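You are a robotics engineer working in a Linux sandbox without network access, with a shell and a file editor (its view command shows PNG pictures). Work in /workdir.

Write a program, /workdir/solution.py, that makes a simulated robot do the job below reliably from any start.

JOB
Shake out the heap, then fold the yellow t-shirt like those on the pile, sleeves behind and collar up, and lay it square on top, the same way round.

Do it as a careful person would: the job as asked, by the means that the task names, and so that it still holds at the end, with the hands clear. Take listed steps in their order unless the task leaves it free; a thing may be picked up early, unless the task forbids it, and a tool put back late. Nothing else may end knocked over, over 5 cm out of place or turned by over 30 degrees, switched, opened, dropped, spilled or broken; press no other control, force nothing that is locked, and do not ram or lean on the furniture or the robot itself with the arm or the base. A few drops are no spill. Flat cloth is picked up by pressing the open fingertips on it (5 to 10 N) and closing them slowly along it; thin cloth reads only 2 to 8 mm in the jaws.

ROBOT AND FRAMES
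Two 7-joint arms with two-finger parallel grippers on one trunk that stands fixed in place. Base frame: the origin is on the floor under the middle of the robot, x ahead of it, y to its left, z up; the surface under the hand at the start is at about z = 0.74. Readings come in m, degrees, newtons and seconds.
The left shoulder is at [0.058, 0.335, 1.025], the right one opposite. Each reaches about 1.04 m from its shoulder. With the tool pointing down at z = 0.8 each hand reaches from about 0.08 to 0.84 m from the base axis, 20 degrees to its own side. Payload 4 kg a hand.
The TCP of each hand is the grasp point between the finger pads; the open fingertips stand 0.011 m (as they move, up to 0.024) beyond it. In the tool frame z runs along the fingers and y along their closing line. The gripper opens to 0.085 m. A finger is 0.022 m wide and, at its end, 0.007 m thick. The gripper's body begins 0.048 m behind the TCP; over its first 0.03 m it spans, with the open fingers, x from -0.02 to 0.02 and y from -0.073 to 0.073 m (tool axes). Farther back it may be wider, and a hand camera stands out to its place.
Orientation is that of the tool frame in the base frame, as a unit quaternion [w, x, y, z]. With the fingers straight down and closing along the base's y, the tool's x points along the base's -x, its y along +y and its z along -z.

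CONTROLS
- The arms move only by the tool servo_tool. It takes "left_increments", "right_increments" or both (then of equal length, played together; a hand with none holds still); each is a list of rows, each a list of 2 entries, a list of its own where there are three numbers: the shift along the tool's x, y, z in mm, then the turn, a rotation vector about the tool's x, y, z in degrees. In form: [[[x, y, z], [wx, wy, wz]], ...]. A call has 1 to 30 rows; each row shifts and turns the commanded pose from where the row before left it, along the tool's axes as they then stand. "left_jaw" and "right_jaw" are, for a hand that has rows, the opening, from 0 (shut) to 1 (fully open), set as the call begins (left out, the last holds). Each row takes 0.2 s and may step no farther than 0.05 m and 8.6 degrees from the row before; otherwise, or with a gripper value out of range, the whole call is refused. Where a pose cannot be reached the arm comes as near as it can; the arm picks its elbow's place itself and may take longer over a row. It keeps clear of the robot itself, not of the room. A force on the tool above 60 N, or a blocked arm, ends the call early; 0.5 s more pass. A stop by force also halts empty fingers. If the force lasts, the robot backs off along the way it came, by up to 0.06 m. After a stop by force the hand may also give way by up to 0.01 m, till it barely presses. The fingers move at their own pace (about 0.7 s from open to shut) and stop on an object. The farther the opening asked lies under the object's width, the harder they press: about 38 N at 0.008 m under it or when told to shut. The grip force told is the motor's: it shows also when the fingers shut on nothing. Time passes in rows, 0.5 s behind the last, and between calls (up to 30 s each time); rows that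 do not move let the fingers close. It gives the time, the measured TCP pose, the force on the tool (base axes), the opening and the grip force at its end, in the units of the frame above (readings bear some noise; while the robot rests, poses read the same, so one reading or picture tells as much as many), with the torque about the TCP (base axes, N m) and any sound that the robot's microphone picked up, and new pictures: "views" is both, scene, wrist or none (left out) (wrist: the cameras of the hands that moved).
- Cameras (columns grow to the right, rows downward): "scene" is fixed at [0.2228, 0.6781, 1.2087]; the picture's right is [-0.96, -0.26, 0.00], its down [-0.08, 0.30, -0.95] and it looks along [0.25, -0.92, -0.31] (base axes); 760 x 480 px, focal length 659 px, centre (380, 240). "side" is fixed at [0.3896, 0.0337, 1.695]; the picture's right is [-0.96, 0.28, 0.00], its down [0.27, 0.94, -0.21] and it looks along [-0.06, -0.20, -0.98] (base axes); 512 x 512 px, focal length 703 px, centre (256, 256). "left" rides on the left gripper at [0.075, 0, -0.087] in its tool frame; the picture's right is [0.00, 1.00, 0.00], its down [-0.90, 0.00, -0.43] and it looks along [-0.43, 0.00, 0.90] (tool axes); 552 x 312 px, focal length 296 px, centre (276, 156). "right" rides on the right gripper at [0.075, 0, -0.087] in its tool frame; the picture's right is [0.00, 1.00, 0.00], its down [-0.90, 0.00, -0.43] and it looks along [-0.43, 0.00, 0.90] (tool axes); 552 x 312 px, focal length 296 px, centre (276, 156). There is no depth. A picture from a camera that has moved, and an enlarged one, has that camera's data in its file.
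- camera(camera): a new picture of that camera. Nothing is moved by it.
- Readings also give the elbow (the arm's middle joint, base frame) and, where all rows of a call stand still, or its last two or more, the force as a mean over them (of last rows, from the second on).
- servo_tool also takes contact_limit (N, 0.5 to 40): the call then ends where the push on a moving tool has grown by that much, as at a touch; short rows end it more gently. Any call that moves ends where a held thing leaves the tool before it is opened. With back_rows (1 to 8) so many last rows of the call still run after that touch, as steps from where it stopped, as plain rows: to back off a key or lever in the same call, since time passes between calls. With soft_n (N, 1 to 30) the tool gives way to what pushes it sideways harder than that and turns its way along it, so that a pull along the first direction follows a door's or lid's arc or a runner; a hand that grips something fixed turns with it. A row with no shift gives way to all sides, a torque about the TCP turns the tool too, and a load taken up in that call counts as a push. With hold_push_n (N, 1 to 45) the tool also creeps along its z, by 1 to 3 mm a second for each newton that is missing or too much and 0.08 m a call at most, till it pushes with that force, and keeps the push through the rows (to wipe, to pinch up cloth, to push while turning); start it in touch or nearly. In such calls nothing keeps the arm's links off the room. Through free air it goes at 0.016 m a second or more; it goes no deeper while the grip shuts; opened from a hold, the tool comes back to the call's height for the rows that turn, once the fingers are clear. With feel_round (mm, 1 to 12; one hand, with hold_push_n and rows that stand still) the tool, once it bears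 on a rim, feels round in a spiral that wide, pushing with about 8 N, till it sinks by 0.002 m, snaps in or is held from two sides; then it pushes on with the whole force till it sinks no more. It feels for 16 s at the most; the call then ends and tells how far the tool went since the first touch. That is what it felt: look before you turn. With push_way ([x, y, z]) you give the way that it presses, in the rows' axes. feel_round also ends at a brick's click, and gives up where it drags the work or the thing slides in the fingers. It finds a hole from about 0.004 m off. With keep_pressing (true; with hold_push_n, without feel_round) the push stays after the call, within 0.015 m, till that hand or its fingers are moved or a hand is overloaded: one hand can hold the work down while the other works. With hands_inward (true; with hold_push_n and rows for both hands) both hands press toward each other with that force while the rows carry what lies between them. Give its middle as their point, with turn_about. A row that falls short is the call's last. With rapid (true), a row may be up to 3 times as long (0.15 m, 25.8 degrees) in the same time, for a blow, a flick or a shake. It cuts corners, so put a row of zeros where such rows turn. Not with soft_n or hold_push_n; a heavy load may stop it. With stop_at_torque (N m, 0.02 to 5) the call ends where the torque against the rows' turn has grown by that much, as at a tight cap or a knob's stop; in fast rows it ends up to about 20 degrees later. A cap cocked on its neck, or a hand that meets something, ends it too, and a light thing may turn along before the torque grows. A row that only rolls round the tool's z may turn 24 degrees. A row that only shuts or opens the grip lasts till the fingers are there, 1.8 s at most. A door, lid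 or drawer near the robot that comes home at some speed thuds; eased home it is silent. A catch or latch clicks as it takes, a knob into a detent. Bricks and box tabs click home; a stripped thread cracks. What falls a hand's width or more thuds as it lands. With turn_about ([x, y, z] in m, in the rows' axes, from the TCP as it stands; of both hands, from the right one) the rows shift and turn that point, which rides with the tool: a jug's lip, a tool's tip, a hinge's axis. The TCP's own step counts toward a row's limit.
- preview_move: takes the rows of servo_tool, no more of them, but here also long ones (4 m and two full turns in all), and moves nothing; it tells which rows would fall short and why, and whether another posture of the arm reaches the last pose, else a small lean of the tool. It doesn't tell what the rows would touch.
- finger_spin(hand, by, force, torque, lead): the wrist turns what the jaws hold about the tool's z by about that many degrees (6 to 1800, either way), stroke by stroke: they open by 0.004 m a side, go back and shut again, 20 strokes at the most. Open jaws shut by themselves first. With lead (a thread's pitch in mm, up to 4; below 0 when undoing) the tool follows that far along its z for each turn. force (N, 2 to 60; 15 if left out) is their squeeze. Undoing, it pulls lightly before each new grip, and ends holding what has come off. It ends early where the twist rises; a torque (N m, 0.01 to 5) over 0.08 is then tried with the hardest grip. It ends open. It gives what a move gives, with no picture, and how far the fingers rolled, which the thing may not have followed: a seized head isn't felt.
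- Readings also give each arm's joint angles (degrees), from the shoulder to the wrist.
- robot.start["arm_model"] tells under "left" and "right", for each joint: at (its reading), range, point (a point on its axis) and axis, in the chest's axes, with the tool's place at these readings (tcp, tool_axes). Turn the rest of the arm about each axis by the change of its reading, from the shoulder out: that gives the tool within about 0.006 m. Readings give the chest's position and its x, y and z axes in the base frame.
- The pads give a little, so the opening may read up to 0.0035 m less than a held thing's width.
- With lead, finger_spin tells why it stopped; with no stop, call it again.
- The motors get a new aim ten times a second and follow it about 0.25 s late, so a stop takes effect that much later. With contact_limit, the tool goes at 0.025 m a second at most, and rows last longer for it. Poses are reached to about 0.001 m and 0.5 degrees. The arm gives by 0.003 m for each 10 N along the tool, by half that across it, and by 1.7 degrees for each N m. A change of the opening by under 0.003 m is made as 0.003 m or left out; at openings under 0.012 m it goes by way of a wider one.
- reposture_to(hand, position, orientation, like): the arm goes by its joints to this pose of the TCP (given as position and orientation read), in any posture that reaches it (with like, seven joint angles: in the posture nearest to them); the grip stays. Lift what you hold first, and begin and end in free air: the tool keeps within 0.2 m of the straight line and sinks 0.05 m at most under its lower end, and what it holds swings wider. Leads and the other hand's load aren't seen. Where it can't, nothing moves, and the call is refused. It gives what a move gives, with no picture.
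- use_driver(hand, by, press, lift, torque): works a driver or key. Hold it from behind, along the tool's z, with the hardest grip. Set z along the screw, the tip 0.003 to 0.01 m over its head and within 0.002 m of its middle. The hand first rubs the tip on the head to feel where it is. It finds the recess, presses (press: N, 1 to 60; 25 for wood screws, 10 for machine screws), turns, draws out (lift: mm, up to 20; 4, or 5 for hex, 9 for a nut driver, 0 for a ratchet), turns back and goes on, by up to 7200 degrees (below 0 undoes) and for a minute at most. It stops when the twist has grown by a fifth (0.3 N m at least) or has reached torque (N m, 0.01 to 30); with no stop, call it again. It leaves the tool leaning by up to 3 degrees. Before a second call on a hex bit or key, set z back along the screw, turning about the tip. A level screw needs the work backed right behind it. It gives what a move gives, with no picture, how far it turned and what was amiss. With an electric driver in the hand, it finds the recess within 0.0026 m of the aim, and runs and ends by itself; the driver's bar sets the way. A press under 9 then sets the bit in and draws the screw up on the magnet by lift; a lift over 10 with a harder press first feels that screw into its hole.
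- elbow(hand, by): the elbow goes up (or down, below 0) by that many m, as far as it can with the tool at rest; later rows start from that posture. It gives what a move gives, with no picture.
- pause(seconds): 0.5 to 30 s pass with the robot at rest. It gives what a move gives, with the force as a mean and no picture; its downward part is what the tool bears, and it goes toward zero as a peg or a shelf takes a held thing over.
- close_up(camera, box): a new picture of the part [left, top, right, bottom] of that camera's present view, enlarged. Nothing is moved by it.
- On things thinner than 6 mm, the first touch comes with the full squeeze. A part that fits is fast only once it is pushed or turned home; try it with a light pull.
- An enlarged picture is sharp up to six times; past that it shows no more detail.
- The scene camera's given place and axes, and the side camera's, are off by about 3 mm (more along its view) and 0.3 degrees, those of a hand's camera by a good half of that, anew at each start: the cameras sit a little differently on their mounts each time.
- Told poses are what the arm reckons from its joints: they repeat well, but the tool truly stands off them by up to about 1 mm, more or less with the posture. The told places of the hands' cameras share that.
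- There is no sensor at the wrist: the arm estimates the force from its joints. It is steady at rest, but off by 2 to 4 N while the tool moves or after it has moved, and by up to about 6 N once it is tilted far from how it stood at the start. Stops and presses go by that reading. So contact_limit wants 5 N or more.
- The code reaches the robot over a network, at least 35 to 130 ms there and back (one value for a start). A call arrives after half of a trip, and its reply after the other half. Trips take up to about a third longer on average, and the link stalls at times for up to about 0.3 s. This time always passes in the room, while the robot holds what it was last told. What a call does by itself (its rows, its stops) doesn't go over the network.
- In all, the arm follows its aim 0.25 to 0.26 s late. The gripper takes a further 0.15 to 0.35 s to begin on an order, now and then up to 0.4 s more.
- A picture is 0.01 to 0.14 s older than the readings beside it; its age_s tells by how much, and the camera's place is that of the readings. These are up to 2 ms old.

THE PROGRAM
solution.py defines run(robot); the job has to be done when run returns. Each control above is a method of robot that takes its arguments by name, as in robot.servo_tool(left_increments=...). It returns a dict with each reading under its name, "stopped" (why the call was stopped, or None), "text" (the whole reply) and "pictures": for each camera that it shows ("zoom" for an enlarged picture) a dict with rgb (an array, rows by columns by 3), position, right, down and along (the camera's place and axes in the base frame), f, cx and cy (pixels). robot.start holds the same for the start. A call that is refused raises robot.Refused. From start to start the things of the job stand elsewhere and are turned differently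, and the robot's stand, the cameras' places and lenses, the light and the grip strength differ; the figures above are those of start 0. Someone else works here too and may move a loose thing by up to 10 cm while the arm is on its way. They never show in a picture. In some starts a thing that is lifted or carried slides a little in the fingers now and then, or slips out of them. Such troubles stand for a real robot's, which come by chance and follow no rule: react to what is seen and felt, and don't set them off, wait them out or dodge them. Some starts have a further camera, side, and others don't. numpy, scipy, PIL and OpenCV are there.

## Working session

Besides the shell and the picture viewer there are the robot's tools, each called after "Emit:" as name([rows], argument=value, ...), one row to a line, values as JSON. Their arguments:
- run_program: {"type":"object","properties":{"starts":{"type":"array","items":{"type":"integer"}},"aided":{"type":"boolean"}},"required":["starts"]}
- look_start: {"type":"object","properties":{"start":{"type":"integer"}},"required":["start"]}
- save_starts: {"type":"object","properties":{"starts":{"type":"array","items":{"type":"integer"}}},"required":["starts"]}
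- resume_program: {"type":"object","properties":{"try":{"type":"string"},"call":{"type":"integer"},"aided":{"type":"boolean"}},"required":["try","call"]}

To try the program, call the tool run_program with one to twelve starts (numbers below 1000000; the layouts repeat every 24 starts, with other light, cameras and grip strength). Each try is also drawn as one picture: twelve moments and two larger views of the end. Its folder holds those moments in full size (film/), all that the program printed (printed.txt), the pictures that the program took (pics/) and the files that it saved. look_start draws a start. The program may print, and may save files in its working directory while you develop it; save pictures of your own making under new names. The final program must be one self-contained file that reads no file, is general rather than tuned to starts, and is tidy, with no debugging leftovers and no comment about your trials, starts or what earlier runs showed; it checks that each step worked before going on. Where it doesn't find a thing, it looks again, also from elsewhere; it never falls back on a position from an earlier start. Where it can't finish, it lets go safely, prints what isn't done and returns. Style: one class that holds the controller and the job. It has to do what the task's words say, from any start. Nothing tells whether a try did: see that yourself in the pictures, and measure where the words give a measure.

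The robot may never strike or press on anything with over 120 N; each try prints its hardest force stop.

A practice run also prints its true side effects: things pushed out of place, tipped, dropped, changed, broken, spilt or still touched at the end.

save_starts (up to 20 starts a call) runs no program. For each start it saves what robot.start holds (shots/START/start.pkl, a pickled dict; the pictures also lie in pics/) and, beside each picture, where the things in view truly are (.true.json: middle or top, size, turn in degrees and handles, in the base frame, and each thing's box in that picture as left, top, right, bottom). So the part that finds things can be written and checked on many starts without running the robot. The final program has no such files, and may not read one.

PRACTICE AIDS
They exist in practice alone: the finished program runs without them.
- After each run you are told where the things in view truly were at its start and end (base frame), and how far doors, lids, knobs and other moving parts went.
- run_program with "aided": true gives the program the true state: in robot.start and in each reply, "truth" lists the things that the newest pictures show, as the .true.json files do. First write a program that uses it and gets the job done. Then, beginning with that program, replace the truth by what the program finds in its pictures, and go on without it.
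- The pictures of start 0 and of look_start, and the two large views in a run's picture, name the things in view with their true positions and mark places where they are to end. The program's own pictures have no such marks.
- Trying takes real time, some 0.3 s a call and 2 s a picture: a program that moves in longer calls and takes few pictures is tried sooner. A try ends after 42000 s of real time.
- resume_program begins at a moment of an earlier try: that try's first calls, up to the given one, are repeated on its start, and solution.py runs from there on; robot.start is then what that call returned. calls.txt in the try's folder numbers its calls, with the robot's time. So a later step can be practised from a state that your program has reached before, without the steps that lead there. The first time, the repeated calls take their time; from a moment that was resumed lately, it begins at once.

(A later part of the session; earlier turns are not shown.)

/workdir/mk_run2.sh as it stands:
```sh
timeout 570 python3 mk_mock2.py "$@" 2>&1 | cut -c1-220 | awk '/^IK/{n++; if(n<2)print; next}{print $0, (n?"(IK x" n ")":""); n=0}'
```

```bash
cd /workdir && cat src/d_job.py
```

```text
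    # ------------------------------------------------------------------ shaking out

    def choose_places(self):
        """Choose the sideways middle of the free room, and the handiest places in it to lay the shirt for folding."""
        pile = self.pile.corners()[:, 1]
        rooms = (pile.max() + 0.275, self.left_end - 0.26), (self.right_end + 0.26, pile.min() - 0.275)
        low, high = max(rooms, key=lambda room: room[1] - room[0])
        self.work_y = float(np.clip(0.0, low, high)) if low < high else (low + high) / 2

        hem, neck, half = -SHIRT_LENGTH / 2, SHIRT_LENGTH / 2, SHIRT_WIDTH / 2
        flank = [*np.linspace((hem, half), (0.03, half), 5), (0.03, 0.19), (neck - 0.07, 0.2), (neck, 0.06), (neck + 0.02, 0.05)]
        rim = np.array([(along, side * aside) for along, aside in flank for side in (1, -1)])
        both, sides = np.array([[1, 1], [1, -1]]), np.array([[hem + 0.018, half - 0.013], [neck - ARMHOLE, half + 0.015]])
        moves = [       # weight; prices of being out of reach and of a degree of skew; points, goals and closing way in the shirt's axes
            (0.3, 100, 0, both * (hem, half - 0.015), both * (hem, half - 0.015), (0, 1)),
            *((1, 5, 0.025, sides * side, sides * side * (1, 0.4), (0, 1)) for side in both),
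            (1, 5, 0.025, both * (neck - 0.04, 0.068), both * (hem + 0.07, 0.068), (1, 0)),
            (1, 5, 0.005, both * (hem + 0.07, 0.066), None, (1, 0))]

        def cost(place):
            points = place.points(rim)
            gaps = np.r_[points.min(0) - (self.near + 0.02, self.right_end + 0.02), (self.far - 0.08, self.left_end - 0.02) - points.max(0),
                         self.pile.outside(points).min() - 0.055]
            efforts = [weight * min(effort(dict(zip(hands, place.points(grips)))) for hands in (HANDS, HANDS[::-1])) for weight, _, _, grips, *_ in moves]
            return 1000 * np.maximum(-gaps, 0).sum() + 15 * max(0.025 - gaps[-1], 0) + sum(efforts)

        def handicap(place, price, skew_price, grips, goals, closing):
            closing = place.point(*closing) - place.middle
            plan = self.share_out(place.points(grips), closing, self.pile.points(both * (0.06, -0.066)) if goals is None else place.points(goals))
            if not plan:
                return price
            return skew_price * sum(abs(self.level_stance(*grip, closing)[0] - heading(closing)) for grip in plan.points.items())

        offers = []
        for turn in range(135, 226, 5):
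            places = [Rectangle(np.array([self.near + x, self.work_y + y]), direction(turn), SHIRT_LENGTH, SHIRT_WIDTH)
                      for x in np.arange(0.225, 0.29, 0.015) for y in np.arange(-0.1, 0.11, 0.02)]
            prices = [(cost(place) + sum(handicap(place, *move[1:]) for move in moves), place) for place in sorted(places, key=cost)[:4]]
            offers.append(min(prices, key=lambda offer: offer[0]))
        offers.sort(key=lambda offer: offer[0])
        self.flat_places = [place for price, place in offers if price < offers[0][0] + 3]

    @staticmethod
    def pair(middle, turn, span):
        """Two points for the hands, their line turned so far from lying crosswise."""
        return {hand: middle + SIDE[hand] * span / 2 * direction(90 + turn) for hand in HANDS}

    def swing(self, points, middle, turn, heights):
        """A course that carries two points to another middle and turn without changing their span."""
        start, first, span = (points[LEFT] + points[RIGHT]) / 2, bearing(points), distance(*points.values())
        return [(self.pair(start + (middle - start) * share, first + (turn - first) * share, span), np.interp(share, (0, 1), heights))
                for share in np.linspace(0, 1, 2 + int(abs(turn - first) / 25))]

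    def spread(self, view, corners, closing, goals, start, hang):
        """Lift the shirt by two corners, draw it taut, shake it and trail it out from start until the corners lie at their goals.

        Returns where the corners are laid, or None if the arms cannot take it on.
        """
        plan = self.share_out(corners, closing, goals)
        if not plan:
            return None
        points = self.pinch(plan, SPREAD_BITE, MAP[view["shirt"]].mean(0))
        turn, end = bearing(plan.goals), np.mean(goals, axis=0)
        way, shaking, high = unit(end - start), np.array([min(self.near + 0.28, 0.6), self.work_y]), hang + 0.13
        self.lead(self.swing(points, shaking, turn, (0.17, high)), 0.07)
        span = self.stretch(max(distance(*goals), distance(*corners)))
        self.lead([(self.pair(shaking, turn, span), high)])
        self.shake()
        self.lead([(self.pair(start, turn, span), hang + 0.03), (self.pair(end - 0.09 * way, turn, span), 0.07)], 0.06)
        self.lead([(self.pair(end - 0.03 * way, turn, span), 0.025), (self.pair(end, turn, span), 0.01)], 0.03)
        self.let_go()
        return list(self.pair(end, turn, span).values())

    @staticmethod
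    def shows_front(view):
        return area(view["blue"]) > 0.0025

    def has_room(self, place):
        """Whether the shirt fits on the table beside the pile in a place."""
        rim = place._replace(width=place.width + 0.06).corners()
        rim = np.concatenate(np.linspace(rim, np.roll(rim, 1, axis=0), 8))
        return self.pile.outside(rim).min() > 0.04 and self.right_end < rim[:, 1].min() and rim[:, 1].max() < self.left_end

    def spread_by_hem(self, view, shirt):
        """Take the hem's corners and lay the shirt on its front: in a place for folding, or crosswise if that is too far a turn.

        Returns whether the arms could.
        """
        near_hem = view["shirt"] & (shirt.local(MAP)[0] < 0.05 - shirt.length / 2)
        corners = [tip(near_hem, unit(side * across(shirt.up) - shirt.up), 0.006) + shirt.up * 0.008 - side * across(shirt.up) * 0.012
                   for side in ((-1, 1) if self.shows_front(view) else (1, -1))]
        crosswise = [Rectangle(np.array([self.near + 0.24, self.work_y + y]), direction(turn), SHIRT_LENGTH, SHIRT_WIDTH)
                     for turn in (-100, 100, -85, 85) for y in np.sign(turn) * np.arange(0, 0.25, 0.06)]
        for place in [*self.flat_places, *filter(self.has_room, crosswise)]:
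            goals = [place.point(-place.length / 2, side * (place.width - 0.035) / 2) for side in (1, -1)]
            if self.spread(view, corners, corners[0] - corners[1], goals, place.point(place.length / 2 + 0.04, 0), place.length - 0.01):
                return True
        return False

    def free_corners(self, view):
        """The corners of the outline that the fingers can get at, each as (point to pinch, outward direction, sharpness)."""
        return [(point - 0.017 * way, way, sharpness) for point, way, sharpness in self.find_corners(view["shirt"])
                if self.pile.outside(point) > 0.035 and self.near + 0.005 < point[0] < self.far - 0.06]

    def spread_by_corners(self, view, shirt, held):
        """Take the sleeves, or else the two corners that lie farthest apart, but not those held last. Returns where they are laid, or None."""
        pairs = sorted(itertools.combinations(self.free_corners(view), 2),
                       key=lambda pair: -distance(pair[0][0] + 0.017 * pair[0][1], pair[1][0] + 0.017 * pair[1][1]) - pair[0][2] - pair[1][2])
        pairs = [(first[0], second[0]) for first, second in pairs[:6]]
        if shirt:
            upper = view["shirt"] & (shirt.local(MAP)[0] > 0)
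            pairs.insert(0, [tip(upper, unit(side * across(shirt.up) + 0.3 * shirt.up), 0.03) for side in (1, -1)])
        goals = list(self.pair(np.array([self.near + 0.065, self.work_y]), 0, SLEEVE_SPAN + 0.02).values())
        start = np.array([min(self.far - 0.08, 0.86), self.work_y])
        for pair in pairs:
            first, second = sorted(pair, key=lambda point: -point[1])
            if distance(first, second) < 0.12 or held and all(min(distance(point, other) for other in held) < 0.06 for point in pair):
                continue
            for corners in ((first, second), (second, first)):
                if laid := self.spread(view, corners, across(first - second), goals, start, 0.3):
                    return laid
        return None

    def toss_by_corner(self, view):
        middle = MAP[view["shirt"]].mean(0)
        corners = sorted(self.free_corners(view), key=lambda corner: -distance(corner[0], middle))[:3] or [(middle, direction(0), 0)]
        self.toss(*corners[self.chance.integers(len(corners))][:2], middle)

    def toss(self, point, way, middle, floor=0.0):
        """Pinch the shirt with one hand along a plane vector, lift it, shake it and trail it out across the free room."""
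        side = -1.0 if point[1] > middle[1] else 1.0
        start, end = (np.array([self.near + 0.22, self.work_y + side * y]) for y in (-0.2, 0.22))
        plan = self.share_out([point], way, [end])
        if not plan:
            raise Setback("the shirt is out of reach")
        (hand, point), = self.pinch(plan, SPREAD_BITE, middle, floor + 0.004 + 0.25 * floor).items()
        self.lead([({hand: point}, 0.2 + 3 * floor), ({hand: (start + end) / 2}, 0.56)], 0.07)
        self.shake()
        self.lead([({hand: start}, 0.5), ({hand: end - [0, 0.04 * side]}, 0.08)], 0.06)
        self.lead([({hand: end}, 0.012)])
        self.let_go()

    def lies_ready(self, view, shirt):
        """Whether the shirt lies on its front in a place for folding, with body, shoulders and collar spread out to their full size."""
        if self.shows_front(view) or all(shirt.up @ place.up < 0.95 or distance(shirt.middle, place.middle) > 0.06 for place in self.flat_places):
            return False
        along, aside = shirt.local(outline(view["shirt"]))
        below_top = shirt.length / 2 - along
        flanks, shoulders = aside[(along > 0.025 - shirt.length / 2) & (below_top > 0.2)], aside[abs(below_top - 0.06) < 0.004]
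        tips_along, tips_aside = shirt.local(self.find_collar(view, shirt))
        return (abs(shirt.length - SHIRT_LENGTH) < 0.022 and abs(abs(flanks) - shirt.width / 2).max() < 0.02
                and min(shoulders.max(), -shoulders.min()) > 0.115 and tips_along.min() > shirt.length / 2 - 0.015
                and abs(tips_aside.mean()) < 0.025 and abs(np.ptp(tips_aside) - COLLAR_WIDTH) < 0.025)

    def shake_out(self):
        """Shake the shirt and spread it until it lies ready for folding. Returns its view and its rectangle, from mid-hem to mid-collar."""
        held, repeats = None, 0
        while True:
            view = self.look()
            shirt = self.find_hem(view)
            if shirt and self.lies_ready(view, shirt):
                hem = shirt.point(-shirt.length / 2, 0)
                up = unit(self.find_collar(view, shirt).mean(0) - hem)
                return view, shirt._replace(middle=hem + up * shirt.length / 2, up=up)
            if not self.spreads_left:
                raise GiveUp("the shirt could not be shaken out flat")
            self.spreads_left -= 1
            try:
                if shirt and repeats < 3 and self.spread_by_hem(view, shirt):
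                    held, repeats = None, repeats + 1
                    continue
                held, repeats = self.spread_by_corners(view, shirt, held), 0
                if not held:
                    self.toss_by_corner(view)
            except Setback as setback:
                print("Shaking out anew:", setback)
                self.put_down()

    # ------------------------------------------------------------------ folding

    def turn_over(self, choices, crease, way, bite, stroke=0.0, heights=(0.004, 0.012), rolls=(0, 0), draw=0.0):
        """Pinch the cloth, draw it so far back and lay it over a crease, given by a point on it and the way across it.

        Of the choices, each a list of one or two points, the first that the arms can take on is pinched. Returns its number of points.
        """
        def goal(point):
            beyond = (crease - point) @ way
            return point + way * (max(2 * beyond - bite / 2, beyond + bite / 2) - draw)

        for points, rolls in itertools.product(choices, dict.fromkeys([rolls, (rolls[0] / 2, rolls[1]), (0, rolls[1]), (0, 0)])):
            if plan := self.share_out(points, way, [goal(point) + stroke * way for point in points], rolls):
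                break
        else:
            raise Setback("the fold is out of reach")
        held = self.pinch(plan, bite, np.mean(list(plan.goals.values()), axis=0) + 0.1 * way, heights[0])
        starts = {hand: point - draw * way for hand, point in held.items()}
        ends = {hand: goal(point) + 0.002 * unit(point - np.mean(list(held.values()), axis=0)) for hand, point in held.items()}
        if draw:
            self.lead([(held, 0.03), (starts, 0.03)], 0.025)
        self.swing_over(starts, ends, heights, rolls[1] - rolls[0], way)
        self.let_go(stroke * way, 0.018 if stroke else bite)
        return len(starts)

    def swing_over(self, starts, ends, heights, roll, way):
        """Lead the hands through half a circle; a pair rolls its inner sides forward meanwhile, so that the cloth between them turns over too."""
        radius = {hand: distance(starts[hand], ends[hand]) / 2 for hand in starts}
        self.lead([({hand: starts[hand] + (ends[hand] - starts[hand]) * (1 - np.cos(np.pi * share)) / 2 for hand in starts},
                    {hand: np.interp(share, (0, 1), heights) + 0.95 * radius[hand] * np.sin(np.pi * share) for hand in starts},
                    None, self.rolled(self.twist, starts, way, np.interp(share, (0.15, 0.7), (0, roll))))
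                   for share in np.linspace(0, 1, 7 + int(max(radius.values()) / 0.025))[1:]])

    def fold_side(self, view, shirt, side):
        """Fold one side onto the back by the hem's corner and the sleeve, then whatever still sticks out beyond the pile's width."""
        half = self.pile.width / 2
        marks = [0.018 - shirt.length / 2, shirt.length / 2 - ARMHOLE]
        crease = np.c_[marks, side * (half + np.array([HEM_ALLOWANCE, ARMHOLE_ALLOWANCE]))]
        for turn in range(5):
            along, aside = shirt.local(MAP[view["shirt"]])
            if marks:
                points = [shirt.point(at, side * min((side * aside[abs(along - at) < 0.008]).max() - SIDE_BITE / 2, shirt.width / 2 + SLEEVE_GRIP))
                          for at in marks]
            elif (side * aside).max() > half + 0.012:
                points = [tip(view["shirt"], side * across(shirt.up), 0.006) - side * across(shirt.up) * (SIDE_BITE / 2 - 0.002)]
            else:
                return view, shirt
            if turn == 4:
                break
            low, high = shirt.points(crease)
            try:
                marks = marks[self.turn_over([points, points[:1]], low, -side * across(unit(high - low)), SIDE_BITE, SIDE_STROKE):]
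            except Setback as setback:
                print("Looking at the side anew:", setback)
                self.let_go()
            before, view = view, self.look()
            shirt = self.follow(shirt, before["shirt"], view["shirt"], lambda along, aside: side * aside < 0.06)
        raise Setback("a side does not stay folded")

    def best_draw(self, strip):
        """How far to draw a shirt with folded sides along by its shoulders, so that both of its ends are easy to reach."""
        def price(draw):
            place = strip._replace(middle=strip.point(draw, 0))
            shoulders, crease, hem = (place.points(np.array([(at, 0.08), (at, -0.08)])) for at in (strip.length / 2 - 0.04, 0, 0.04 - strip.length / 2))
            if shoulders[:, 0].min() < 0.27 or crease[:, 0].min() < self.near + 0.05 or self.pile.outside(np.r_[shoulders, crease]).min() < 0.08:
                return np.inf
            return 4 * draw + sum(weight * min(effort(dict(zip(hands, end))) for hands in (HANDS, HANDS[::-1])) for weight, end in ((1, shoulders), (2, hem)))

        return min(np.arange(0, MOST_DRAW + 0.001, 0.02), key=price)

    def fold_in_half(self, view, shirt):
        """Lay the shoulders over onto the hem, so that the front with the collar comes on top."""
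        strip = fit_rectangle(view["shirt"], shirt.up)
        if abs(strip.width - self.pile.width) > 0.03 or abs(strip.length - shirt.length) > 0.03:
            raise Setback("the sides are not folded to the pile's width")
        depth = HALF_INSET + HALF_BITE / 2
        choices = strip.points(shoulder_grips(view["shirt"], strip, depth)), [strip.point(end_of(view["shirt"], strip, 0) - depth, 0)]
        self.turn_over(choices, strip.point(strip.length * (0.5 - UPPER_SHARE), 0), -strip.up, HALF_BITE,
                       heights=(0.008, HALF_LANDING), rolls=HALF_ROLLS, draw=self.best_draw(strip))
        return -strip.up

    # ------------------------------------------------------------------ stacking

    def find_packet(self, up):
        """The folded shirt on the table, as its view and its rectangle from the crease up; up is roughly the way to its collar."""
        view = self.look()
        packet = fit_rectangle(view["shirt"], up)
        if (area(view["blue"]) < 0.002 or packet.up @ up < 0.95 or abs(packet.length - self.pile.length) > 0.04
                or abs(packet.width - self.pile.width) > 0.035 or packet.outside(outline(view["shirt"])).max() > 0.035):
            raise Setback("the shirt is not folded like those on the pile")
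        along, aside = packet.local(outline(view["shirt"]))
        edge = (abs(aside) < packet.width / 2 - 0.015) & (along < 0)
        slant, offset = np.polyfit(aside[edge], along[edge], 1)
        up = unit(packet.up - slant * across(packet.up))
        packet = packet._replace(middle=packet.point(offset, 0) + up * packet.length / 2, up=up)
        along, aside = packet.local(outline(view["shirt"]))
        flanks = [np.median(aside[(abs(along) < 0.07) & (side * aside > 0)]) for side in (1, -1)]
        return view, packet._replace(middle=packet.point(0, np.mean(flanks)), width=np.ptp(flanks))

    def carry(self, packet, grips, bite, least):
        """Lift the folded shirt by two places (along, aside) and lay it on the pile, its hanging end first. Returns whether the arms could."""
        along, level = grips[0, 0], self.pile_top - TABLE_Z
        plan = self.share_out(packet.points(grips), packet.up, self.pile.points(grips))
        if not plan:
            return False
        points = self.pinch(plan, bite, packet.middle, 0.01, least)

        def over_pile(short):
            return {hand: self.pile.point(*packet.local(point - np.sign(along) * short * packet.up)) for hand, point in points.items()}

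        hang = packet.length / 2 + abs(along)
        high, start = hang + level + 0.045, over_pile(hang + DRAG)
        lifted = {hand: point - along * packet.up for hand, point in points.items()}
        self.lead([(lifted, high)])
        self.lead(self.swing(lifted, np.mean(list(start.values()), axis=0), bearing(start), (high, high)))
        self.lead([(start, level + hang + 0.01), (over_pile(0.03), level + 0.055), (over_pile(0), level + 0.032), (over_pile(0), level + 0.018)], 0.025)
        self.let_go(opening=bite - 0.004)
        return True

    def lies_square(self):
        """Whether the shirt on top of the pile is smooth and shows its print like the one below, with nothing hanging over."""
        picture = self.picture_over(self.pile.middle)
        try:
            sun, up, waves = self.find_print(picture, self.pile_top + 0.025)
        except Setback:
            return False
        pile_sun, pile_up, pile_waves = self.pile_print
        view = self.classify(picture, self.pile_top + 0.01)
        cloth = blobs(morph(view["yellow"], cv2.MORPH_OPEN, 0.002), 0)[0]
        return (abs((sun - pile_sun) @ self.pile.up) < 0.025 and abs((sun - pile_sun) @ across(self.pile.up)) < 0.018
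                and up @ pile_up > np.cos(np.radians(12)) and waves > 0.7 * pile_waves and self.pile.outside(MAP[cloth]).max() < 0.02
                and self.is_smooth(view, self.pile))

    def stack(self, up, last_attempt):
        """Lay the folded shirt on the pile, by its shoulders or else by its crease; if it does not lie neatly there, take it off again."""
        self.look_at_pile()
        view, packet = self.find_packet(up)
        if not (self.is_smooth(view, packet) or last_attempt):
            raise Setback("the collar does not lie flat")
        shoulders = shoulder_grips(view["shirt"], packet, INSET + STACK_BITE / 2)
        shoulders[:, 0] = min(*shoulders[:, 0], 0.165 - packet.length / 2)
        crease = np.array([((CREASE_BITE - packet.length) / 2, side * (packet.width / 2 - 0.018)) for side in (1, -1)])
        if not (self.carry(packet, shoulders, STACK_BITE, THICK) or self.carry(packet, crease, CREASE_BITE, THIN)):
            raise Setback("the pile is out of reach")
        if self.lies_square():
            return
        if last_attempt:
            raise GiveUp("the shirt lies on the pile, but not neatly")
        self.take_off_pile()
        raise Setback("the shirt did not lie neatly on the pile")

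    def take_off_pile(self):
        self.toss(self.pile.point(0.02, 0), self.pile.up, self.pile.point(-0.05, 0), self.pile_top - TABLE_Z)

    # ------------------------------------------------------------------ the job

    def work(self, attempts=3):
        for attempt in range(1, attempts + 1):
            try:
                self.survey()
                view, shirt = self.shake_out()
                for side in (1, -1):
                    view, shirt = self.fold_side(view, shirt, side)
                self.stack(self.fold_in_half(view, shirt), attempt == attempts)
                return
            except (Setback, ValueError, self.robot.Refused) as setback:
                print("Beginning anew:", setback)
                self.put_down()
        raise GiveUp("the shirt is not folded and not on the pile")
```

```bash
cd /workdir && cat src/c_vision.py; cat mk.sh mk_run.sh; ls runs; cat hf.py
```

```text
    # ------------------------------------------------------------------ seeing

    @staticmethod
    def from_above(picture, z):
        """A hand camera's picture as a map of the plane at height z, and where that map is valid."""
        offset = np.dstack([MAP, np.full(MAP.shape[:2], z)]) - picture["position"]
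        depth = np.maximum(offset @ picture["along"], 1e-3)
        u, v = offset @ picture["right"] / depth, offset @ picture["down"] / depth
        column, row = picture["cx"] + picture["f"] * u - 0.5, picture["cy"] + picture["f"] * v - 0.5
        rows, columns = picture["rgb"].shape[:2]
        seen = (column >= 0) & (column <= columns - 1) & (row >= 0) & (row <= rows - 1)
        seen &= ~((v > 0.135) & (abs(u) > 0.32) & (abs(u) < 0.48 + 1.45 * (v - 0.135)))
        pixels_per_cell = CELL * picture["f"] / (picture["position"][2] - z)
        smooth = cv2.GaussianBlur(picture["rgb"], (0, 0), 0.35 * pixels_per_cell)
        return cv2.remap(smooth, column.astype(np.float32), row.astype(np.float32), cv2.INTER_LINEAR), seen

    def classify(self, picture, z=TABLE_Z + 0.004):
        """Maps of the wood, the yellow cloth and the blue and white of the print."""
        image, seen = self.from_above(picture, z)
        log = np.log(cv2.GaussianBlur(image.astype(np.float32), (0, 0), 0.6) + 2)
        warm, yellowness, light = log[..., 0] - log[..., 1], log[..., 1] - log[..., 2], log[..., 1]
        cloth = seen & (yellowness > 0.6) & (light > np.log(30))
        if area(cloth) < 0.002:
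            raise Setback("no cloth in view")
        around = seen & morph(cloth, cv2.MORPH_DILATE, 0.08) & ~morph(cloth, cv2.MORPH_DILATE, 0.02) & (yellowness > 0.08)
        if area(around) < 0.002:
            raise Setback("no table in view")
        wood_warm, wood_yellowness, wood_light = (np.median(channel[around]) for channel in (warm, yellowness, light))
        warm, yellowness, light = warm - wood_warm, yellowness - wood_yellowness, light - wood_light
        maps = {
            "yellow": (yellowness > 0.55 * np.median(yellowness[cloth])) & (light > -1.3),
            "blue": (warm < -0.3) & (yellowness < 0),
            "white": (light > 0.42) & (warm < -0.04) & (yellowness < 0.2),
            "wood": (abs(warm) < 0.085) & (yellowness > -0.12) & (yellowness < 0.25),
        }
        return {"seen": seen, "image": image, "light": light, **{name: mask & seen for name, mask in maps.items()}}

    def picture_from(self, hand, station):
        """A picture by one hand's camera, with the other hand out of the way."""
        self.approach({hand: [station], OTHER[hand]: [self.park_pose(OTHER[hand], station[0][1])]}, dict.fromkeys(HANDS, OPEN))
        self.stand([hand], 1, views="wrist")
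        return self.reading["pictures"][hand]

    def enlarge(self, hand, picture, points, z):
        """A close-up of the part of a picture in which these points of the plane at height z lie."""
        offset = np.c_[points, np.full(len(points), z)] - picture["position"]
        pixels = picture["f"] * np.c_[offset @ picture["right"], offset @ picture["down"]] / (offset @ picture["along"])[:, None]
        pixels += [picture["cx"], picture["cy"]]
        full = np.array(picture["rgb"].shape[1::-1])
        size = full * np.clip(((np.ptp(pixels, axis=0) + 16) / full).max(), 0.3, 1)
        corner = np.clip((pixels.min(0) + pixels.max(0) - size) / 2, 0, full - size)
        box = [int(value) for value in (*corner, *(corner + size))]
        return self.robot.close_up(camera=hand, box=box)["pictures"]["zoom"]

    def survey(self):
        """Find the table and the pile, and choose the places for shaking out and folding."""
        for shift in (0.0, -0.15, 0.15):
            self.withdraw(shift)
            self.stand(HANDS, 1, dict.fromkeys(HANDS, OPEN), views="wrist")
            pictures = [self.reading["pictures"][hand] for hand in HANDS]
            with contextlib.suppress(Setback):
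                self.find_table([self.classify(picture) for picture in pictures])
                self.find_pile(pictures)
                self.choose_places()
                return
        raise GiveUp("the table with the pile of folded shirts is not to be seen")

    def find_table(self, views):
        x, y = MAP[..., 0], MAP[..., 1]
        seen = views[0]["seen"] | views[1]["seen"]
        yellow = views[0]["yellow"] | views[1]["yellow"]
        top = views[0]["wood"] | views[1]["wood"] | yellow
        known = seen & (top | ~morph(yellow, cv2.MORPH_DILATE, 0.06))
        row, column = np.median(np.argwhere(morph(yellow, cv2.MORPH_OPEN, 0.01)), axis=0).astype(int)

        def extent(window, axis, middle):
            share = (top & window).sum(axis) / np.maximum((known & window).sum(axis), 1)
            gaps = np.flatnonzero(ndimage.median_filter(share, 5) < 0.5)
            return gaps[gaps < middle].max(initial=0), gaps[gaps > middle].min(initial=len(share) - 1)

        self.far, self.near = x[extent(abs(y - y[row, column]) < 0.4, 1, row), 0]
        self.left_end, self.right_end = y[0, extent((x > self.near + 0.02) & (x < self.near + 0.28), 0, column)]
        self.on_table = (x > self.near) & (x < self.far) & (y > self.right_end) & (y < self.left_end)

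    def find_sun(self, pictures, z):
        """The round white spot of the print on the pile, as a point of the plane at height z."""
        best, best_score = None, 0.15
        for view in (self.classify(picture, z) for picture in pictures):
            board = ~view["wood"] & ~view["yellow"] & ~view["white"] & view["seen"] & (view["light"] < 0.1)
            for spot in blobs(morph(view["white"] & self.on_table, cv2.MORPH_OPEN, 0.008), 0.0008):
                middle = MAP[spot].mean(0)
                around = np.linalg.norm(MAP - middle, axis=-1)
                radius = np.sqrt(area(spot) / np.pi)
                roundness = spot[around < radius].mean()
                cloth = (view["yellow"] | view["blue"])[(around > radius + 0.008) & (around < radius + 0.036)].mean()
                score = roundness ** 4 * cloth ** 2 * min(4 * board[(around > 0.1) & (around < 0.14)].mean(), 1)
                if score > best_score:
                    best, best_score = middle, score
        if best is None:
            raise Setback("no print shows on the pile")
        return best

    def find_print(self, picture, z):
        """The print on top of the pile: its sun, the way from the waves up to the sun, and the waves' area."""
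        sun = self.find_sun([picture], z)
        view = self.classify(picture, z)
        waves = morph(view["blue"], cv2.MORPH_OPEN, 0.008) & (np.linalg.norm(MAP - sun, axis=-1) < 0.058)
        if area(waves) < 0.0005:
            raise Setback("no print shows on the pile")
        return sun, unit(sun - MAP[waves].mean(0)), area(waves)

    def picture_over(self, point, hand=None):
        """A picture straight down on a point."""
        hand = hand or (LEFT if point[1] > 0.1 else RIGHT)
        return self.picture_from(hand, (np.array([point[0] - 0.04, point[1], 1.15]), 180.0 * SIDE[hand], (22, 0)))

    def find_pile(self, overviews):
        """Find the pile in pictures of the whole table, and its height from two nearer ones."""
        z = TABLE_Z + 0.04
        rough = self.find_sun(overviews, z)
        hand = LEFT if rough[1] > 0.1 else RIGHT
        aside = np.array([0, 0.16 if rough[1] < SHOULDER[hand][1] else -0.16])
        pictures = [self.picture_over(point, hand) for point in (rough + aside, rough)]
        suns = [self.find_sun([picture], z) for picture in pictures]
        slopes = [(sun - picture["position"][:2]) / (z - picture["position"][2]) for sun, picture in zip(suns, pictures)]
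        parallax = slopes[0] - slopes[1]
        self.pile_top = z + (suns[1] - suns[0]) @ parallax / (parallax @ parallax)
        self.measure_pile(pictures[1])

    def measure_pile(self, picture):
        """The pile's place, turn and size, from the outlines of its shirts and of the board under them."""
        self.pile_print = sun, up, _ = self.find_print(picture, self.pile_top)
        view = self.classify(picture, TABLE_Z + 0.008)
        raised = ~view["wood"] & view["seen"] & self.on_table & (np.linalg.norm(MAP - sun - 0.03 * up, axis=-1) < 0.19)
        raised = morph(ndimage.binary_fill_holes(morph(raised, cv2.MORPH_OPEN, 0.002)), cv2.MORPH_OPEN, 0.006)
        parts = blobs(raised & (abs((MAP - sun) @ across(up)) < 0.13), 0.02)
        if not parts:
            raise Setback("the pile has no clear outline")
        board = fit_rectangle(parts[0], up)
        shirts = morph(self.classify(picture, self.pile_top - 0.012)["yellow"], cv2.MORPH_OPEN, 0.004) & (board.outside(MAP) < 0)
        along, aside = board.local(MAP[shirts])
        middle = board.point((along.max() + along.min()) / 2, (aside.max() + aside.min()) / 2)
        if distance(middle, board.middle) > 0.02:
            raise Setback("the pile has no clear outline")
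        self.pile = Rectangle((middle + board.middle) / 2, board.up, np.ptp(along) + CELL, np.ptp(aside) + CELL)

    def look_at_pile(self):
        """Measure the pile anew, from straight above if it has been moved."""
        for _ in range(3):
            before = self.pile.middle
            self.measure_pile(self.picture_over(before))
            if distance(self.pile.middle, before) < 0.04:
                return

    def look(self):
        """See the shirt from above, first in the whole table and then enlarged."""
        for y in (self.work_y, self.left_end - 0.25, self.right_end + 0.25):
            hand = LEFT if y > 0 else RIGHT
            place = np.array([max(self.near + 0.075, 0.32), np.clip(y, SHOULDER[hand][1] - 0.22, SHOULDER[hand][1] + 0.22), 1.32])
            with contextlib.suppress(Setback):
                picture = self.picture_from(hand, (place, 180.0 * SIDE[hand], (30, 0)))
                whole = self.find_shirt(picture)
                return self.find_shirt(self.enlarge(hand, picture, outline(whole["shirt"]), TABLE_Z))
        raise Setback("the shirt is not to be seen on the table")

    def find_shirt(self, picture):
        view = self.classify(picture)
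        camera = picture["position"]
        shift = (self.pile.middle - camera[:2]) * (self.pile_top - TABLE_Z) / (camera[2] - self.pile_top)
        pile = (self.pile.outside(MAP) < 0.02) | (self.pile.outside(MAP - shift) < 0.012)
        room = morph(self.on_table, cv2.MORPH_DILATE, 0.02) & ~pile
        yellow = morph(view["yellow"] & room, cv2.MORPH_OPEN, 0.002)
        inner = morph(self.on_table, cv2.MORPH_ERODE, 0.006) & ~morph(pile, cv2.MORPH_DILATE, 0.016)
        printed = view["blue"] & morph(yellow, cv2.MORPH_DILATE, 0.04) | view["white"] & morph(yellow, cv2.MORPH_CLOSE, 0.07)
        printed = morph(printed & inner, cv2.MORPH_OPEN, 0.004)
        parts = blobs(ndimage.binary_fill_holes(morph(yellow | printed, cv2.MORPH_CLOSE, 0.004)), 0.008)
        if not parts:
            raise Setback("the shirt is not in view")
        return {**view, "shirt": parts[0], "blue": view["blue"] & parts[0], "white": view["white"] & parts[0]}

    def find_hem(self, view):
        """The shirt as a rectangle from its hem up, if a straight edge between two square corners shows; of several, the stitched one."""
        rim, cloth = outline(view["shirt"]), MAP[view["shirt"]]
        best, best_seam = None, -np.inf
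        for up in map(direction, np.arange(0, 360, 3)):
            depth, aside = rim @ up - (rim @ up).min(), rim @ across(up)
            bands = [cloth[abs(cloth @ up - (rim @ up).min() - at) < CELL] @ across(up) for at in (0.04, 0.06, 0.08, 0.1)]
            if not all(len(band) and abs(np.ptp(band) - SHIRT_WIDTH) < 0.025 for band in bands):
                continue
            lefts, rights = np.array([(band.max(), band.min()) for band in bands]).T
            left, right = np.median(lefts), np.median(rights)
            edge = (aside < left - 0.03) & (aside > right + 0.03) & (depth < 0.1)
            if max(np.ptp(lefts), np.ptp(rights)) > 0.015 or edge.sum() * CELL < 0.55 * SHIRT_WIDTH or depth[edge].max() > 0.03:
                continue
            if abs(depth[edge] - np.polyval(np.polyfit(aside[edge], depth[edge], 2), aside[edge])).max() > 0.007:
                continue
            up = unit(up - across(up) * np.polyfit(aside[edge], depth[edge], 1)[0])
            seam = self.seam_depth(view, rim[edge], up)
            if seam > best_seam:
                band = cloth[abs(cloth @ up - np.median(rim[edge] @ up) - 0.06) < 0.02] @ across(up)
                start = up * np.median(rim[edge] @ up) + across(up) * band.mean()
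                length = ((rim - start) @ up).max()
                best, best_seam = Rectangle(start + up * length / 2, up, length, left - right), seam
        return best

    @staticmethod
    def find_collar(view, shirt):
        """The two tips of the collar on a shirt that lies spread out."""
        rim = outline(view["shirt"])
        along, aside = shirt.local(rim)
        return np.array([rim[np.argmax(along - (abs(side * aside - 0.055) > 0.04))] for side in (1, -1)])

    @staticmethod
    def seam_depth(view, edge, inward):
        """How much darker than its surroundings a line of stitches along an edge is."""
        places = edge[:, None] + np.arange(0.004, 0.031, 0.001)[:, None] * inward
        profile = np.median(sample(view["light"], places), axis=0)
        return float((np.minimum(profile[:-8], profile[8:]) - profile[4:-4]).max())

    @staticmethod
    def is_smooth(view, packet):
        """Whether the chest of a folded shirt is free of the shadows that wrinkles or a flopped collar cast."""
        along, aside = packet.local(MAP)
        chest = morph(view["yellow"], cv2.MORPH_ERODE, 0.006) & (along > 0.01) & (along < packet.length / 2) & (abs(aside) < 0.06)
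        return (cv2.morphologyEx(view["light"], cv2.MORPH_BLACKHAT, disc(0.012))[chest] > 0.25).mean() < 0.06

    @staticmethod
    def find_corners(shirt):
        """The jutting corners of the outline, each as (point, outward direction, sharpness)."""
        rim = ndimage.gaussian_filter1d(outline(shirt), 1.0, axis=0, mode="wrap")
        before, after = (np.roll(rim, shift, axis=0) - rim for shift in (11, -11))
        outward = -(before + after) / 2
        height = np.linalg.norm(outward, axis=1)
        filled = sample(ndimage.uniform_filter(shirt.astype(float), 17), rim)
        sharpness = height * (filled < 0.45)
        peaks = (sharpness == ndimage.maximum_filter1d(sharpness, 21, mode="wrap")) & (sharpness > 0.008)
        return [(rim[i], unit(outward[i]), sharpness[i]) for i in np.flatnonzero(peaks)]

    @staticmethod
    def follow(frame, before, after, kept):
        """Where a frame on the shirt has gone, judged by the part of its old outline that was left alone."""
        gap = (ndimage.distance_transform_edt(~after) - ndimage.distance_transform_edt(after) + 1) * CELL
        rim = outline(before)
        along, aside = frame.local(rim[kept(*frame.local(rim))])

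        def moved(change):
            return frame._replace(middle=frame.middle + change[:2], up=direction(heading(frame.up) + 300 * change[2]))

        def misfit(change):
            return np.r_[sample(gap, moved(change).point(along[:, None], aside[:, None])), change]

        def slopes(change):
            return np.array([misfit(change + step) - misfit(change - step) for step in 0.001 * np.eye(3)]).T / 0.002

        fit = optimize.least_squares(misfit, np.zeros(3), slopes, loss="soft_l1", f_scale=0.002, x_scale=0.01)
        if np.median(abs(fit.fun)) > 0.005:
            raise Setback("the shirt has lost its shape")
        return moved(fit.x)
cd /workdir; cat src/a_head.py src/b_motion.py src/c_vision.py src/d_job.py src/z_dev.py ${1:-src/y_run.py} > solution.py; python3 -m py_compile solution.py; date
timeout 570 python3 mk_mock.py "$@" 2>&1 | cut -c1-220 | awk '/^IK/{n++; if(n<2)print; next}{print $0, (n?"(IK x" n ")":""); n=0}'
004_start4
005_start4
006_start13
006_start18
006_start4
007_start0
007_start10
007_start11
007_start14
007_start15
007_start19
007_start20
007_start21
007_start22
007_start23
007_start5
007_start9
008_start0
008_start14
008_start20
008_start23
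008_start4
008_start5
009_start11
009_start12
009_start13
009_start16
009_start18
009_start2
009_start21
009_start22
009_start3
009_start4
009_start6
009_start8
010_start12
010_start13
010_start14
010_start16
010_start18
010_start2
010_start21
010_start3
010_start4
010_start5
010_start6
010_start8
011_start12
011_start13
011_start16
011_start2
011_start3
011_start4
011_start6
011_start8
012_start12
012_start13
012_start16
012_start18
012_start2
012_start21
012_start3
012_start4
012_start6
012_start8
013_start0
013_start1
013_start10
013_start11
013_start14
013_start15
013_start17
013_start19
013_start22
013_start5
013_start7
013_start9
014_start0
014_start1
014_start10
014_start11
014_start14
014_start15
014_start17
014_start19
014_start22
014_start5
014_start7
014_start9
015_start0
015_start10
015_start11
015_start12
015_start15
015_start17
015_start19
015_start2
015_start22
015_start3
015_start5
015_start9
016_start0
016_start10
016_start12
016_start14
016_start15
016_start19
016_start22
016_start3
016_start4
016_start5
016_start7
016_start9
"""half fold conditions: hf.py glob"""
import sys,glob,re,numpy as np,json
import solution as S
for g in sys.argv[1:]:
  for d in sorted(glob.glob('runs/'+g)):
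    L=open(d+'/log.txt').read().splitlines(); var=re.search(r'variant (.*)',L[0]); var=eval(var.group(1)) if var else {}
    idx=[i for i,l in enumerate(L) if 'NOTE packet fit' in l]
    if not idx: continue
    e=idx[0]; s=[i for i in range(e) if 'strip R' in L[i]]
    if not s: continue
    s=s[-1]; m=re.search(r'strip R\(\[\s*(\S+)\s+(\S+)\s*\] (\S+) L(\S+) W(\S+)\)',L[s]); x,y,h,l,w=map(float,m.groups()); R=S.Rectangle(np.array([x,y]),S.direction(h),l,w)
    P=[eval(l.split('PINCH')[1]) for l in L[s:e] if 'PINCH' in l][0]
    held=[l for l in L[s:e] if 'NOTE held' in l][0]; held='/'.join(f'{float(x)*1000:.1f}' for x in re.findall(r'0\.\d+',held.split('held')[1]))
    T=[eval(re.search(r'TRUTH \d+ (.*)',l).group(1)) for l in L[s:e+1] if re.search(r'TRUTH \d+ ',l)]
    m=re.search(r'fit R\(\[\s*(\S+)\s+(\S+)\s*\] (\S+) L(\S+) W(\S+)\)',L[e]); x,y,h2,l2,w2=map(float,m.groups()); Q=S.Rectangle(np.array([x,y]),S.direction(h2),l2,w2)
    neck=Q.local(np.array(T[-1]['neck'][:2]))[0]+l2/2 if T else 0; nz=T[-1]['neck'][2]-.74 if T else 0
    o=[]
    for k,(p,ch,ln) in sorted(P.items()):
        a,b=R.local(np.array(p)); hand='left' if k=='l' else 'right'; goal=R.point(-a,b)
        rot=S.Folder.attitude(hand,S.above(goal,.014),0); f=rot.apply([0,0,1]); lean=np.degrees(np.arcsin(-f[:2]@R.up))
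        o.append(f'{k} d{(R.length/2-a)*1e3:3.0f} a{b*1e3:4.0f} lean{lean:4.0f}')
    drag=-R.local(Q.point(-l2/2,0))[0]
    print(d[5:].replace('start','').ljust(7),'FLIP' if nz>.012 else '    ',f'nz{nz*1e3:3.0f} neck{neck*1e3:4.0f} h{h:5.0f} W{w*1e3:3.0f}',' '.join(o),held,f'drag{drag*1e3:4.0f}',' '.join(f'{k[5:8]}{v}' for k,v in var.items() if k.startswith('HALF') or k=='SIDE_STROKE'))
```

```bash
cd /workdir && cat mk_mock.py | head -150
```

```text
import sys,os,pickle,numpy as np,cv2,json,glob
sys.path.insert(0,'/workdir'); os.chdir('/workdir')
from mock import *
import solution as S, off
def poly(R,P):
    m=np.zeros(S.MAP.shape[:2],np.uint8); cv2.fillPoly(m,[np.array([S.cell_of(R.point(*p))[::-1] for p in P]).round().astype(np.int32)],1)
    return dict(shirt=m>0,blue=m>9,image=np.dstack([m*200]*3))
def tee(R,sides=()):
    h=R.length/2
    full=[(-h,.143),(h-.155,.145),(h-.16,.185),(h-.095,.21),(h-.05,.145),(h,.05),(h-.01,0)]; st=[(-h,.087),(h-.02,.087),(h,.05),(h-.01,0)]
    return poly(R,(st if 1 in sides else full)+[(a,-b) for a,b in (st if -1 in sides else full)[::-1]])
GEO={5:(.36,-.782,.286),14:(.41,-.238,.824),4:(.362,-.48,.58),16:(.36,-.584,.482),21:(.214,-.532,.534),6:(.21,-.534,.538),13:(.212,-.586,.484),12:(.262,-.482,.58),8:(.312,-.456,.532),0:(.21,-.53,.53),1:(.21,-.53,.53),11:(.26,-.53,.53),15:(.21,-.48,.48),20:(.26,-.484,.584),23:(.262,-.584,.486),17:(.26,-.48,.48),10:(.26,-.5,.5),9:(.31,-.6,.45),19:(.36,-.48,.48),22:(.36,-.53,.53)}
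GEO.update({7:(.36,-.478,.582),10:(.264,-.482,.582),11:(.214,-.536,.534),15:(.26,-.482,.576),17:(.214,-.486,.58),19:(.36,-.484,.582),22:(.314,-.538,.534)})
for s in map(int,sys.argv[1:]):
    os.chdir('/workdir'); m=Mock([]); m.render=lambda h:{}; T=off.true_pile(s); near,right,left=GEO.get(s,(.31,-.53,.53))
    heap=[t for f in glob.glob(f'shots/{s}/pics/*.true.json') for t in json.load(open(f))['things'] if t['name']=='yellow t-shirt'][0]
    os.makedirs('/tmp/mock',exist_ok=True); os.chdir('/tmp/mock')
    d=S.Dev(m); d.V={}; n=[0]; low=[9,None]; wall=[-9]
    send=d.send
    def spy(poses,*a,**k):
        for h,seq in poses.items():
            for p,R in seq:
                b=p+R.apply(S.HAND_BALLS[1:,:3]); r=S.HAND_BALLS[1:,3]; g=np.maximum(b[:,2]-r-0.789,T.outside(b[:,:2])-r).min(); g=min(g,(b[:,2]-r-.74).min()+.01)
                if g<low[0]: low[:]=g,(n[0],h)
                wall[:]=max(tuple(wall),((b[:,0]+r).max()-near-.572,n[0]))
        return send(poses,*a,**k)
    d.send=spy; d.snap=lambda n:None
    def survey():
        d.withdraw(); d.near,d.far,d.right_end,d.left_end,d.pile,d.pile_top=near,near+.572,right,left,T._replace(length=.186,width=.174),.789
        hand='left' if T.middle[1]>.1 else 'right'; d.picture_over(T.middle+[0,.16 if T.middle[1]<S.SHOULDER[hand][1] else -.16],hand); d.picture_over(T.middle); d.choose_places()
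    d.survey=survey; d.measure_pile=lambda p:None; d.lies_square=lambda:bool(d.picture_over(T.middle)) or True
    second=lambda:S.Rectangle(np.array([d.near+.17,d.work_y]),S.direction(177),.385,.285)
    def look():
        y=d.work_y; hand='left' if y>0 else 'right'; y=np.clip(y,S.SHOULDER[hand][1]-.22,S.SHOULDER[hand][1]+.22)
        d.picture_from(hand,(np.array([max(d.near+0.075,0.32),y,1.32]),180.0*S.SIDE[hand],(30,0))); n[0]+=1; p=d.flat_place
        who=sys._getframe(1); name=who.f_code.co_name
        if name=='shake_out': v=tee(second()) if n[0]<3 or p is None else tee(p)
        elif name=='fold_side': v=tee(p,((1,) if who.f_locals['side']==1 else (1,-1))[:2 if not who.f_locals['marks'] else -1])
        else: v=tee(S.Rectangle(p.point(-.095+d.drawn,0),-p.up,.2,.17),(1,-1)); v['blue']=v['shirt']
        d.view=v; return v
    oc=np.array(heap['own_corners'])[:,:2]
    d.find_corners=lambda m:[(c+.01*S.unit(c-heap['centre'][:2]),S.unit(c-heap['centre'][:2]),.01) for c in oc[2:]]
    d.follow=lambda fr,*a:fr
    carry=d.carry
    def c2(p,a,*b):
        ok=carry(p,a,*b); d.by=round(a[0,0],3); return ok
    d.carry=c2; d.by=None; d.flat_place=None; combs=[0]
    def smooth(v,p):
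        return True
    d.is_smooth=smooth; spread=d.spread
    def sp(view,corners,closing,goals,start,hang):
        r=spread(view,corners,closing,goals,start,hang)
        if r and hang>.31: e=np.mean(goals,axis=0); u=S.unit(start-e); d.flat_place=S.Rectangle(e+u*.1925,u,.385,.285)
        return r
    d.spread=sp; bd=d.best_draw
    def bd2(s): d.drawn=bd(s); return d.drawn
    d.best_draw=bd2; d.V.update(eval(os.environ.get('V','{}'))); S.__dict__.update({k:v for k,v in d.V.items() if k.isupper()})
    d.look=look; d.find_collar=lambda v,s:s.points(np.array([[.19,.05],[.19,-.05]])); d.find_hem=lambda v,l=None: None if n[0]==1 else second() if n[0]==2 or d.flat_place is None else d.flat_place
    try: d.work(1); res='ok'
    except Exception as e: import traceback; res=traceback.format_exc()[-160:]
    L=open('log.txt').read().splitlines()
    P=[eval(l.split('PINCH')[1]) for l in L if 'PINCH' in l]
    print(s,res,round(m.clock),d.flat_place and round(S.heading(d.flat_place.up)),len(d.flat_places),'gap',round(low[0],3),low[1],'wall',round(wall[0],3),wall[1],' '.join('/'.join(f"{v[1]}:{v[2]}" for v in p.values()) for p in P),*[l[13:] for l in L if 'PRINT' in l],'BY',d.by,'draw',getattr(d,'drawn',None),*[l[13:60] for l in L if 'NOTE test' in l],sum('NOPLAN' in l for l in L),flush=True)
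```

```bash
cd /workdir && sh mk.sh && (V="{'HALF_ROLLS':(-45,45),'tests':(-45,0,80)}" sh mk_run.sh 0 19 7 & V="{'HALF_ROLLS':(0,70),'tests':(0,45,90)}" sh mk_run2.sh 3 12 4 ; wait); V="{'HALF_ROLLS':(-70,70)}" sh mk_run.sh 10 15 9 22
```

```text
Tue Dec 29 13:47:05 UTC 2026
3 ok 151 -155 14 gap 0.018 (3, 'right') wall -0.026 3 0:0/0:0 0:0/0:0 0:15/0:0 0:0/0:0 0:0/0:0 0:0/0:0 BY 0.052 draw 0.1 1 
12 ok 152 -145 12 gap 0.02 (1, 'right') wall -0.033 2 0:0/0:0 0:0/0:0 0:0/0:0 0:0/0:0 0:0/0:0 0:0/-20:12 BY 0.052 draw 0.06 1 
4 ok 152 -150 12 gap 0.012 (1, 'right') wall -0.038 3 0:0/0:0 0:3/0:0 -10:21/0:0 0:0/0:0 0:0/0:0 0:0/-20:9 BY 0.052 draw 0.12 1 
0 ok 155 -135 10 gap 0.02 (1, 'right') wall -0.017 2 0:0/0:0 0:0/0:0 0:0/0:0 0:0/0:0 45:0/-45:0 0:0/20:15 BY 0.052 draw 0.02 0 
19 ok 156 -145 13 gap 0.032 (1, 'right') wall -0.033 3 0:0/-10:9 0:6/0:0 0:21/0:0 0:0/0:0 45:0/-45:0 0:0/-30:21 BY 0.051 draw 0.12 0 
7 ok 156 -145 11 gap 0.018 (1, 'right') wall -0.032 3 0:0/0:0 0:9/0:0 0:18/0:0 0:0/0:0 45:0/-45:0 0:0/-30:21 BY 0.051 draw 0.12 0 
10 ok 128 -150 12 gap 0.032 (1, 'right') wall -0.028 2 0:0/0:0 0:0/0:0 0:0/0:0 0:0/0:0 0:0/0:0 0:0/-10:9 BY 0.052 draw 0.06 3 
15 ok 128 -150 14 gap 0.032 (1, 'right') wall -0.034 2 0:0/0:0 0:0/0:0 0:0/0:0 0:0/0:0 0:0/0:0 0:0/-10:21 BY 0.052 draw 0.06 3 
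9 ok 129 -145 14 gap 0.032 (1, 'right') wall -0.025 3 0:0/0:0 0:0/0:0 -10:18/0:0 0:0/0:0 70:0/-70:0 0:0/0:0 BY 0.052 draw 0.1 0 
22 ok 125 -145 13 gap 0.021 (1, 'right') wall -0.022 3 0:0/0:0 0:0/0:0 0:12/0:0 0:0/0:0 0:0/0:0 0:0/0:0 BY 0.052 draw 0.12 3 
```

```bash
cd /workdir && grep NOPLAN /tmp/mock/log.txt /tmp/mock2/log.txt | cut -c1-260; for r in "(0,60)" "(-45,60)" "(-45,70)" "(-30,80)"; do echo $r; V="{'HALF_ROLLS':$r}" sh mk_run.sh 10 15 & V="{'HALF_ROLLS':$r}" sh mk_run2.sh 3 22; wait; done
```

```text
/tmp/mock/log.txt:[   15  80.0] NOPLAN the arms have no room (-70, 70) {'r': ([0.47, -0.03], [0.62, 0.07]), 'l': ([0.39, 0.08], [0.54, 0.19])}
/tmp/mock/log.txt:[   15  80.0] NOPLAN the arms have no room (-35.0, 70) {'r': ([0.47, -0.03], [0.62, 0.07]), 'l': ([0.39, 0.08], [0.54, 0.19])}
/tmp/mock/log.txt:[   15  80.0] NOPLAN the arms have no room (0, 70) {'r': ([0.47, -0.03], [0.62, 0.07]), 'l': ([0.39, 0.08], [0.54, 0.19])}
/tmp/mock2/log.txt:[   14  80.0] NOPLAN the arms have no room (0, 70) {'r': ([0.5, -0.01], [0.66, 0.08]), 'l': ([0.43, 0.11], [0.59, 0.2])}
(0,60)
3 ok 126 -155 14 gap 0.018 (3, 'right') wall -0.026 3 0:0/0:0 0:0/0:0 0:15/0:0 0:0/0:0 0:0/0:0 0:0/0:0 BY 0.052 draw 0.1 1 
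22 ok 127 -145 13 gap 0.021 (1, 'right') wall -0.022 3 0:0/0:0 0:0/0:0 0:12/0:0 0:0/0:0 0:0/0:0 0:0/0:0 BY 0.052 draw 0.12 0 
10 ok 128 -150 12 gap 0.032 (1, 'right') wall -0.028 2 0:0/0:0 0:0/0:0 0:0/0:0 0:0/0:0 0:0/0:0 0:0/-10:9 BY 0.052 draw 0.06 1 
15 ok 128 -150 14 gap 0.032 (1, 'right') wall -0.034 2 0:0/0:0 0:0/0:0 0:0/0:0 0:0/0:0 0:0/0:0 0:0/-10:21 BY 0.052 draw 0.06 1 
(-45,60)
3 ok 126 -155 14 gap 0.018 (3, 'right') wall -0.026 3 0:0/0:0 0:0/0:0 0:15/0:0 0:0/0:0 0:0/0:0 0:0/0:0 BY 0.052 draw 0.1 3 
22 ok 128 -145 13 gap 0.021 (1, 'right') wall -0.022 3 0:0/0:0 0:0/0:0 0:12/0:0 0:0/0:0 45:0/-45:0 0:0/0:0 BY 0.052 draw 0.12 0 
10 ok 128 -150 12 gap 0.032 (1, 'right') wall -0.028 2 0:0/0:0 0:0/0:0 0:0/0:0 0:0/0:0 0:0/0:0 0:0/-10:9 BY 0.052 draw 0.06 3 
15 ok 128 -150 14 gap 0.032 (1, 'right') wall -0.034 2 0:0/0:0 0:0/0:0 0:0/0:0 0:0/0:0 0:0/0:0 0:0/-10:21 BY 0.052 draw 0.06 3 
(-45,70)
3 ok 126 -155 14 gap 0.018 (3, 'right') wall -0.026 3 0:0/0:0 0:0/0:0 0:15/0:0 0:0/0:0 0:0/0:0 0:0/0:0 BY 0.052 draw 0.1 3 
22 ok 125 -145 13 gap 0.021 (1, 'right') wall -0.022 3 0:0/0:0 0:0/0:0 0:12/0:0 0:0/0:0 0:0/0:0 0:0/0:0 BY 0.052 draw 0.12 3 
10 ok 128 -150 12 gap 0.032 (1, 'right') wall -0.028 2 0:0/0:0 0:0/0:0 0:0/0:0 0:0/0:0 0:0/0:0 0:0/-10:9 BY 0.052 draw 0.06 3 
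15 ok 128 -150 14 gap 0.032 (1, 'right') wall -0.034 2 0:0/0:0 0:0/0:0 0:0/0:0 0:0/0:0 0:0/0:0 0:0/-10:21 BY 0.052 draw 0.06 3 
(-30,80)
3 ok 126 -155 14 gap 0.018 (3, 'right') wall -0.026 3 0:0/0:0 0:0/0:0 0:15/0:0 0:0/0:0 0:0/0:0 0:0/0:0 BY 0.052 draw 0.1 3 
22 ok 125 -145 13 gap 0.021 (1, 'right') wall -0.022 3 0:0/0:0 0:0/0:0 0:12/0:0 0:0/0:0 0:0/0:0 0:0/0:0 BY 0.052 draw 0.12 3 
10 ok 128 -150 12 gap 0.032 (1, 'right') wall -0.028 2 0:0/0:0 0:0/0:0 0:0/0:0 0:0/0:0 0:0/0:0 0:0/-10:9 BY 0.052 draw 0.06 3 
15 ok 128 -150 14 gap 0.032 (1, 'right') wall -0.034 2 0:0/0:0 0:0/0:0 0:0/0:0 0:0/0:0 0:0/0:0 0:0/-10:21 BY 0.052 draw 0.06 3 
```

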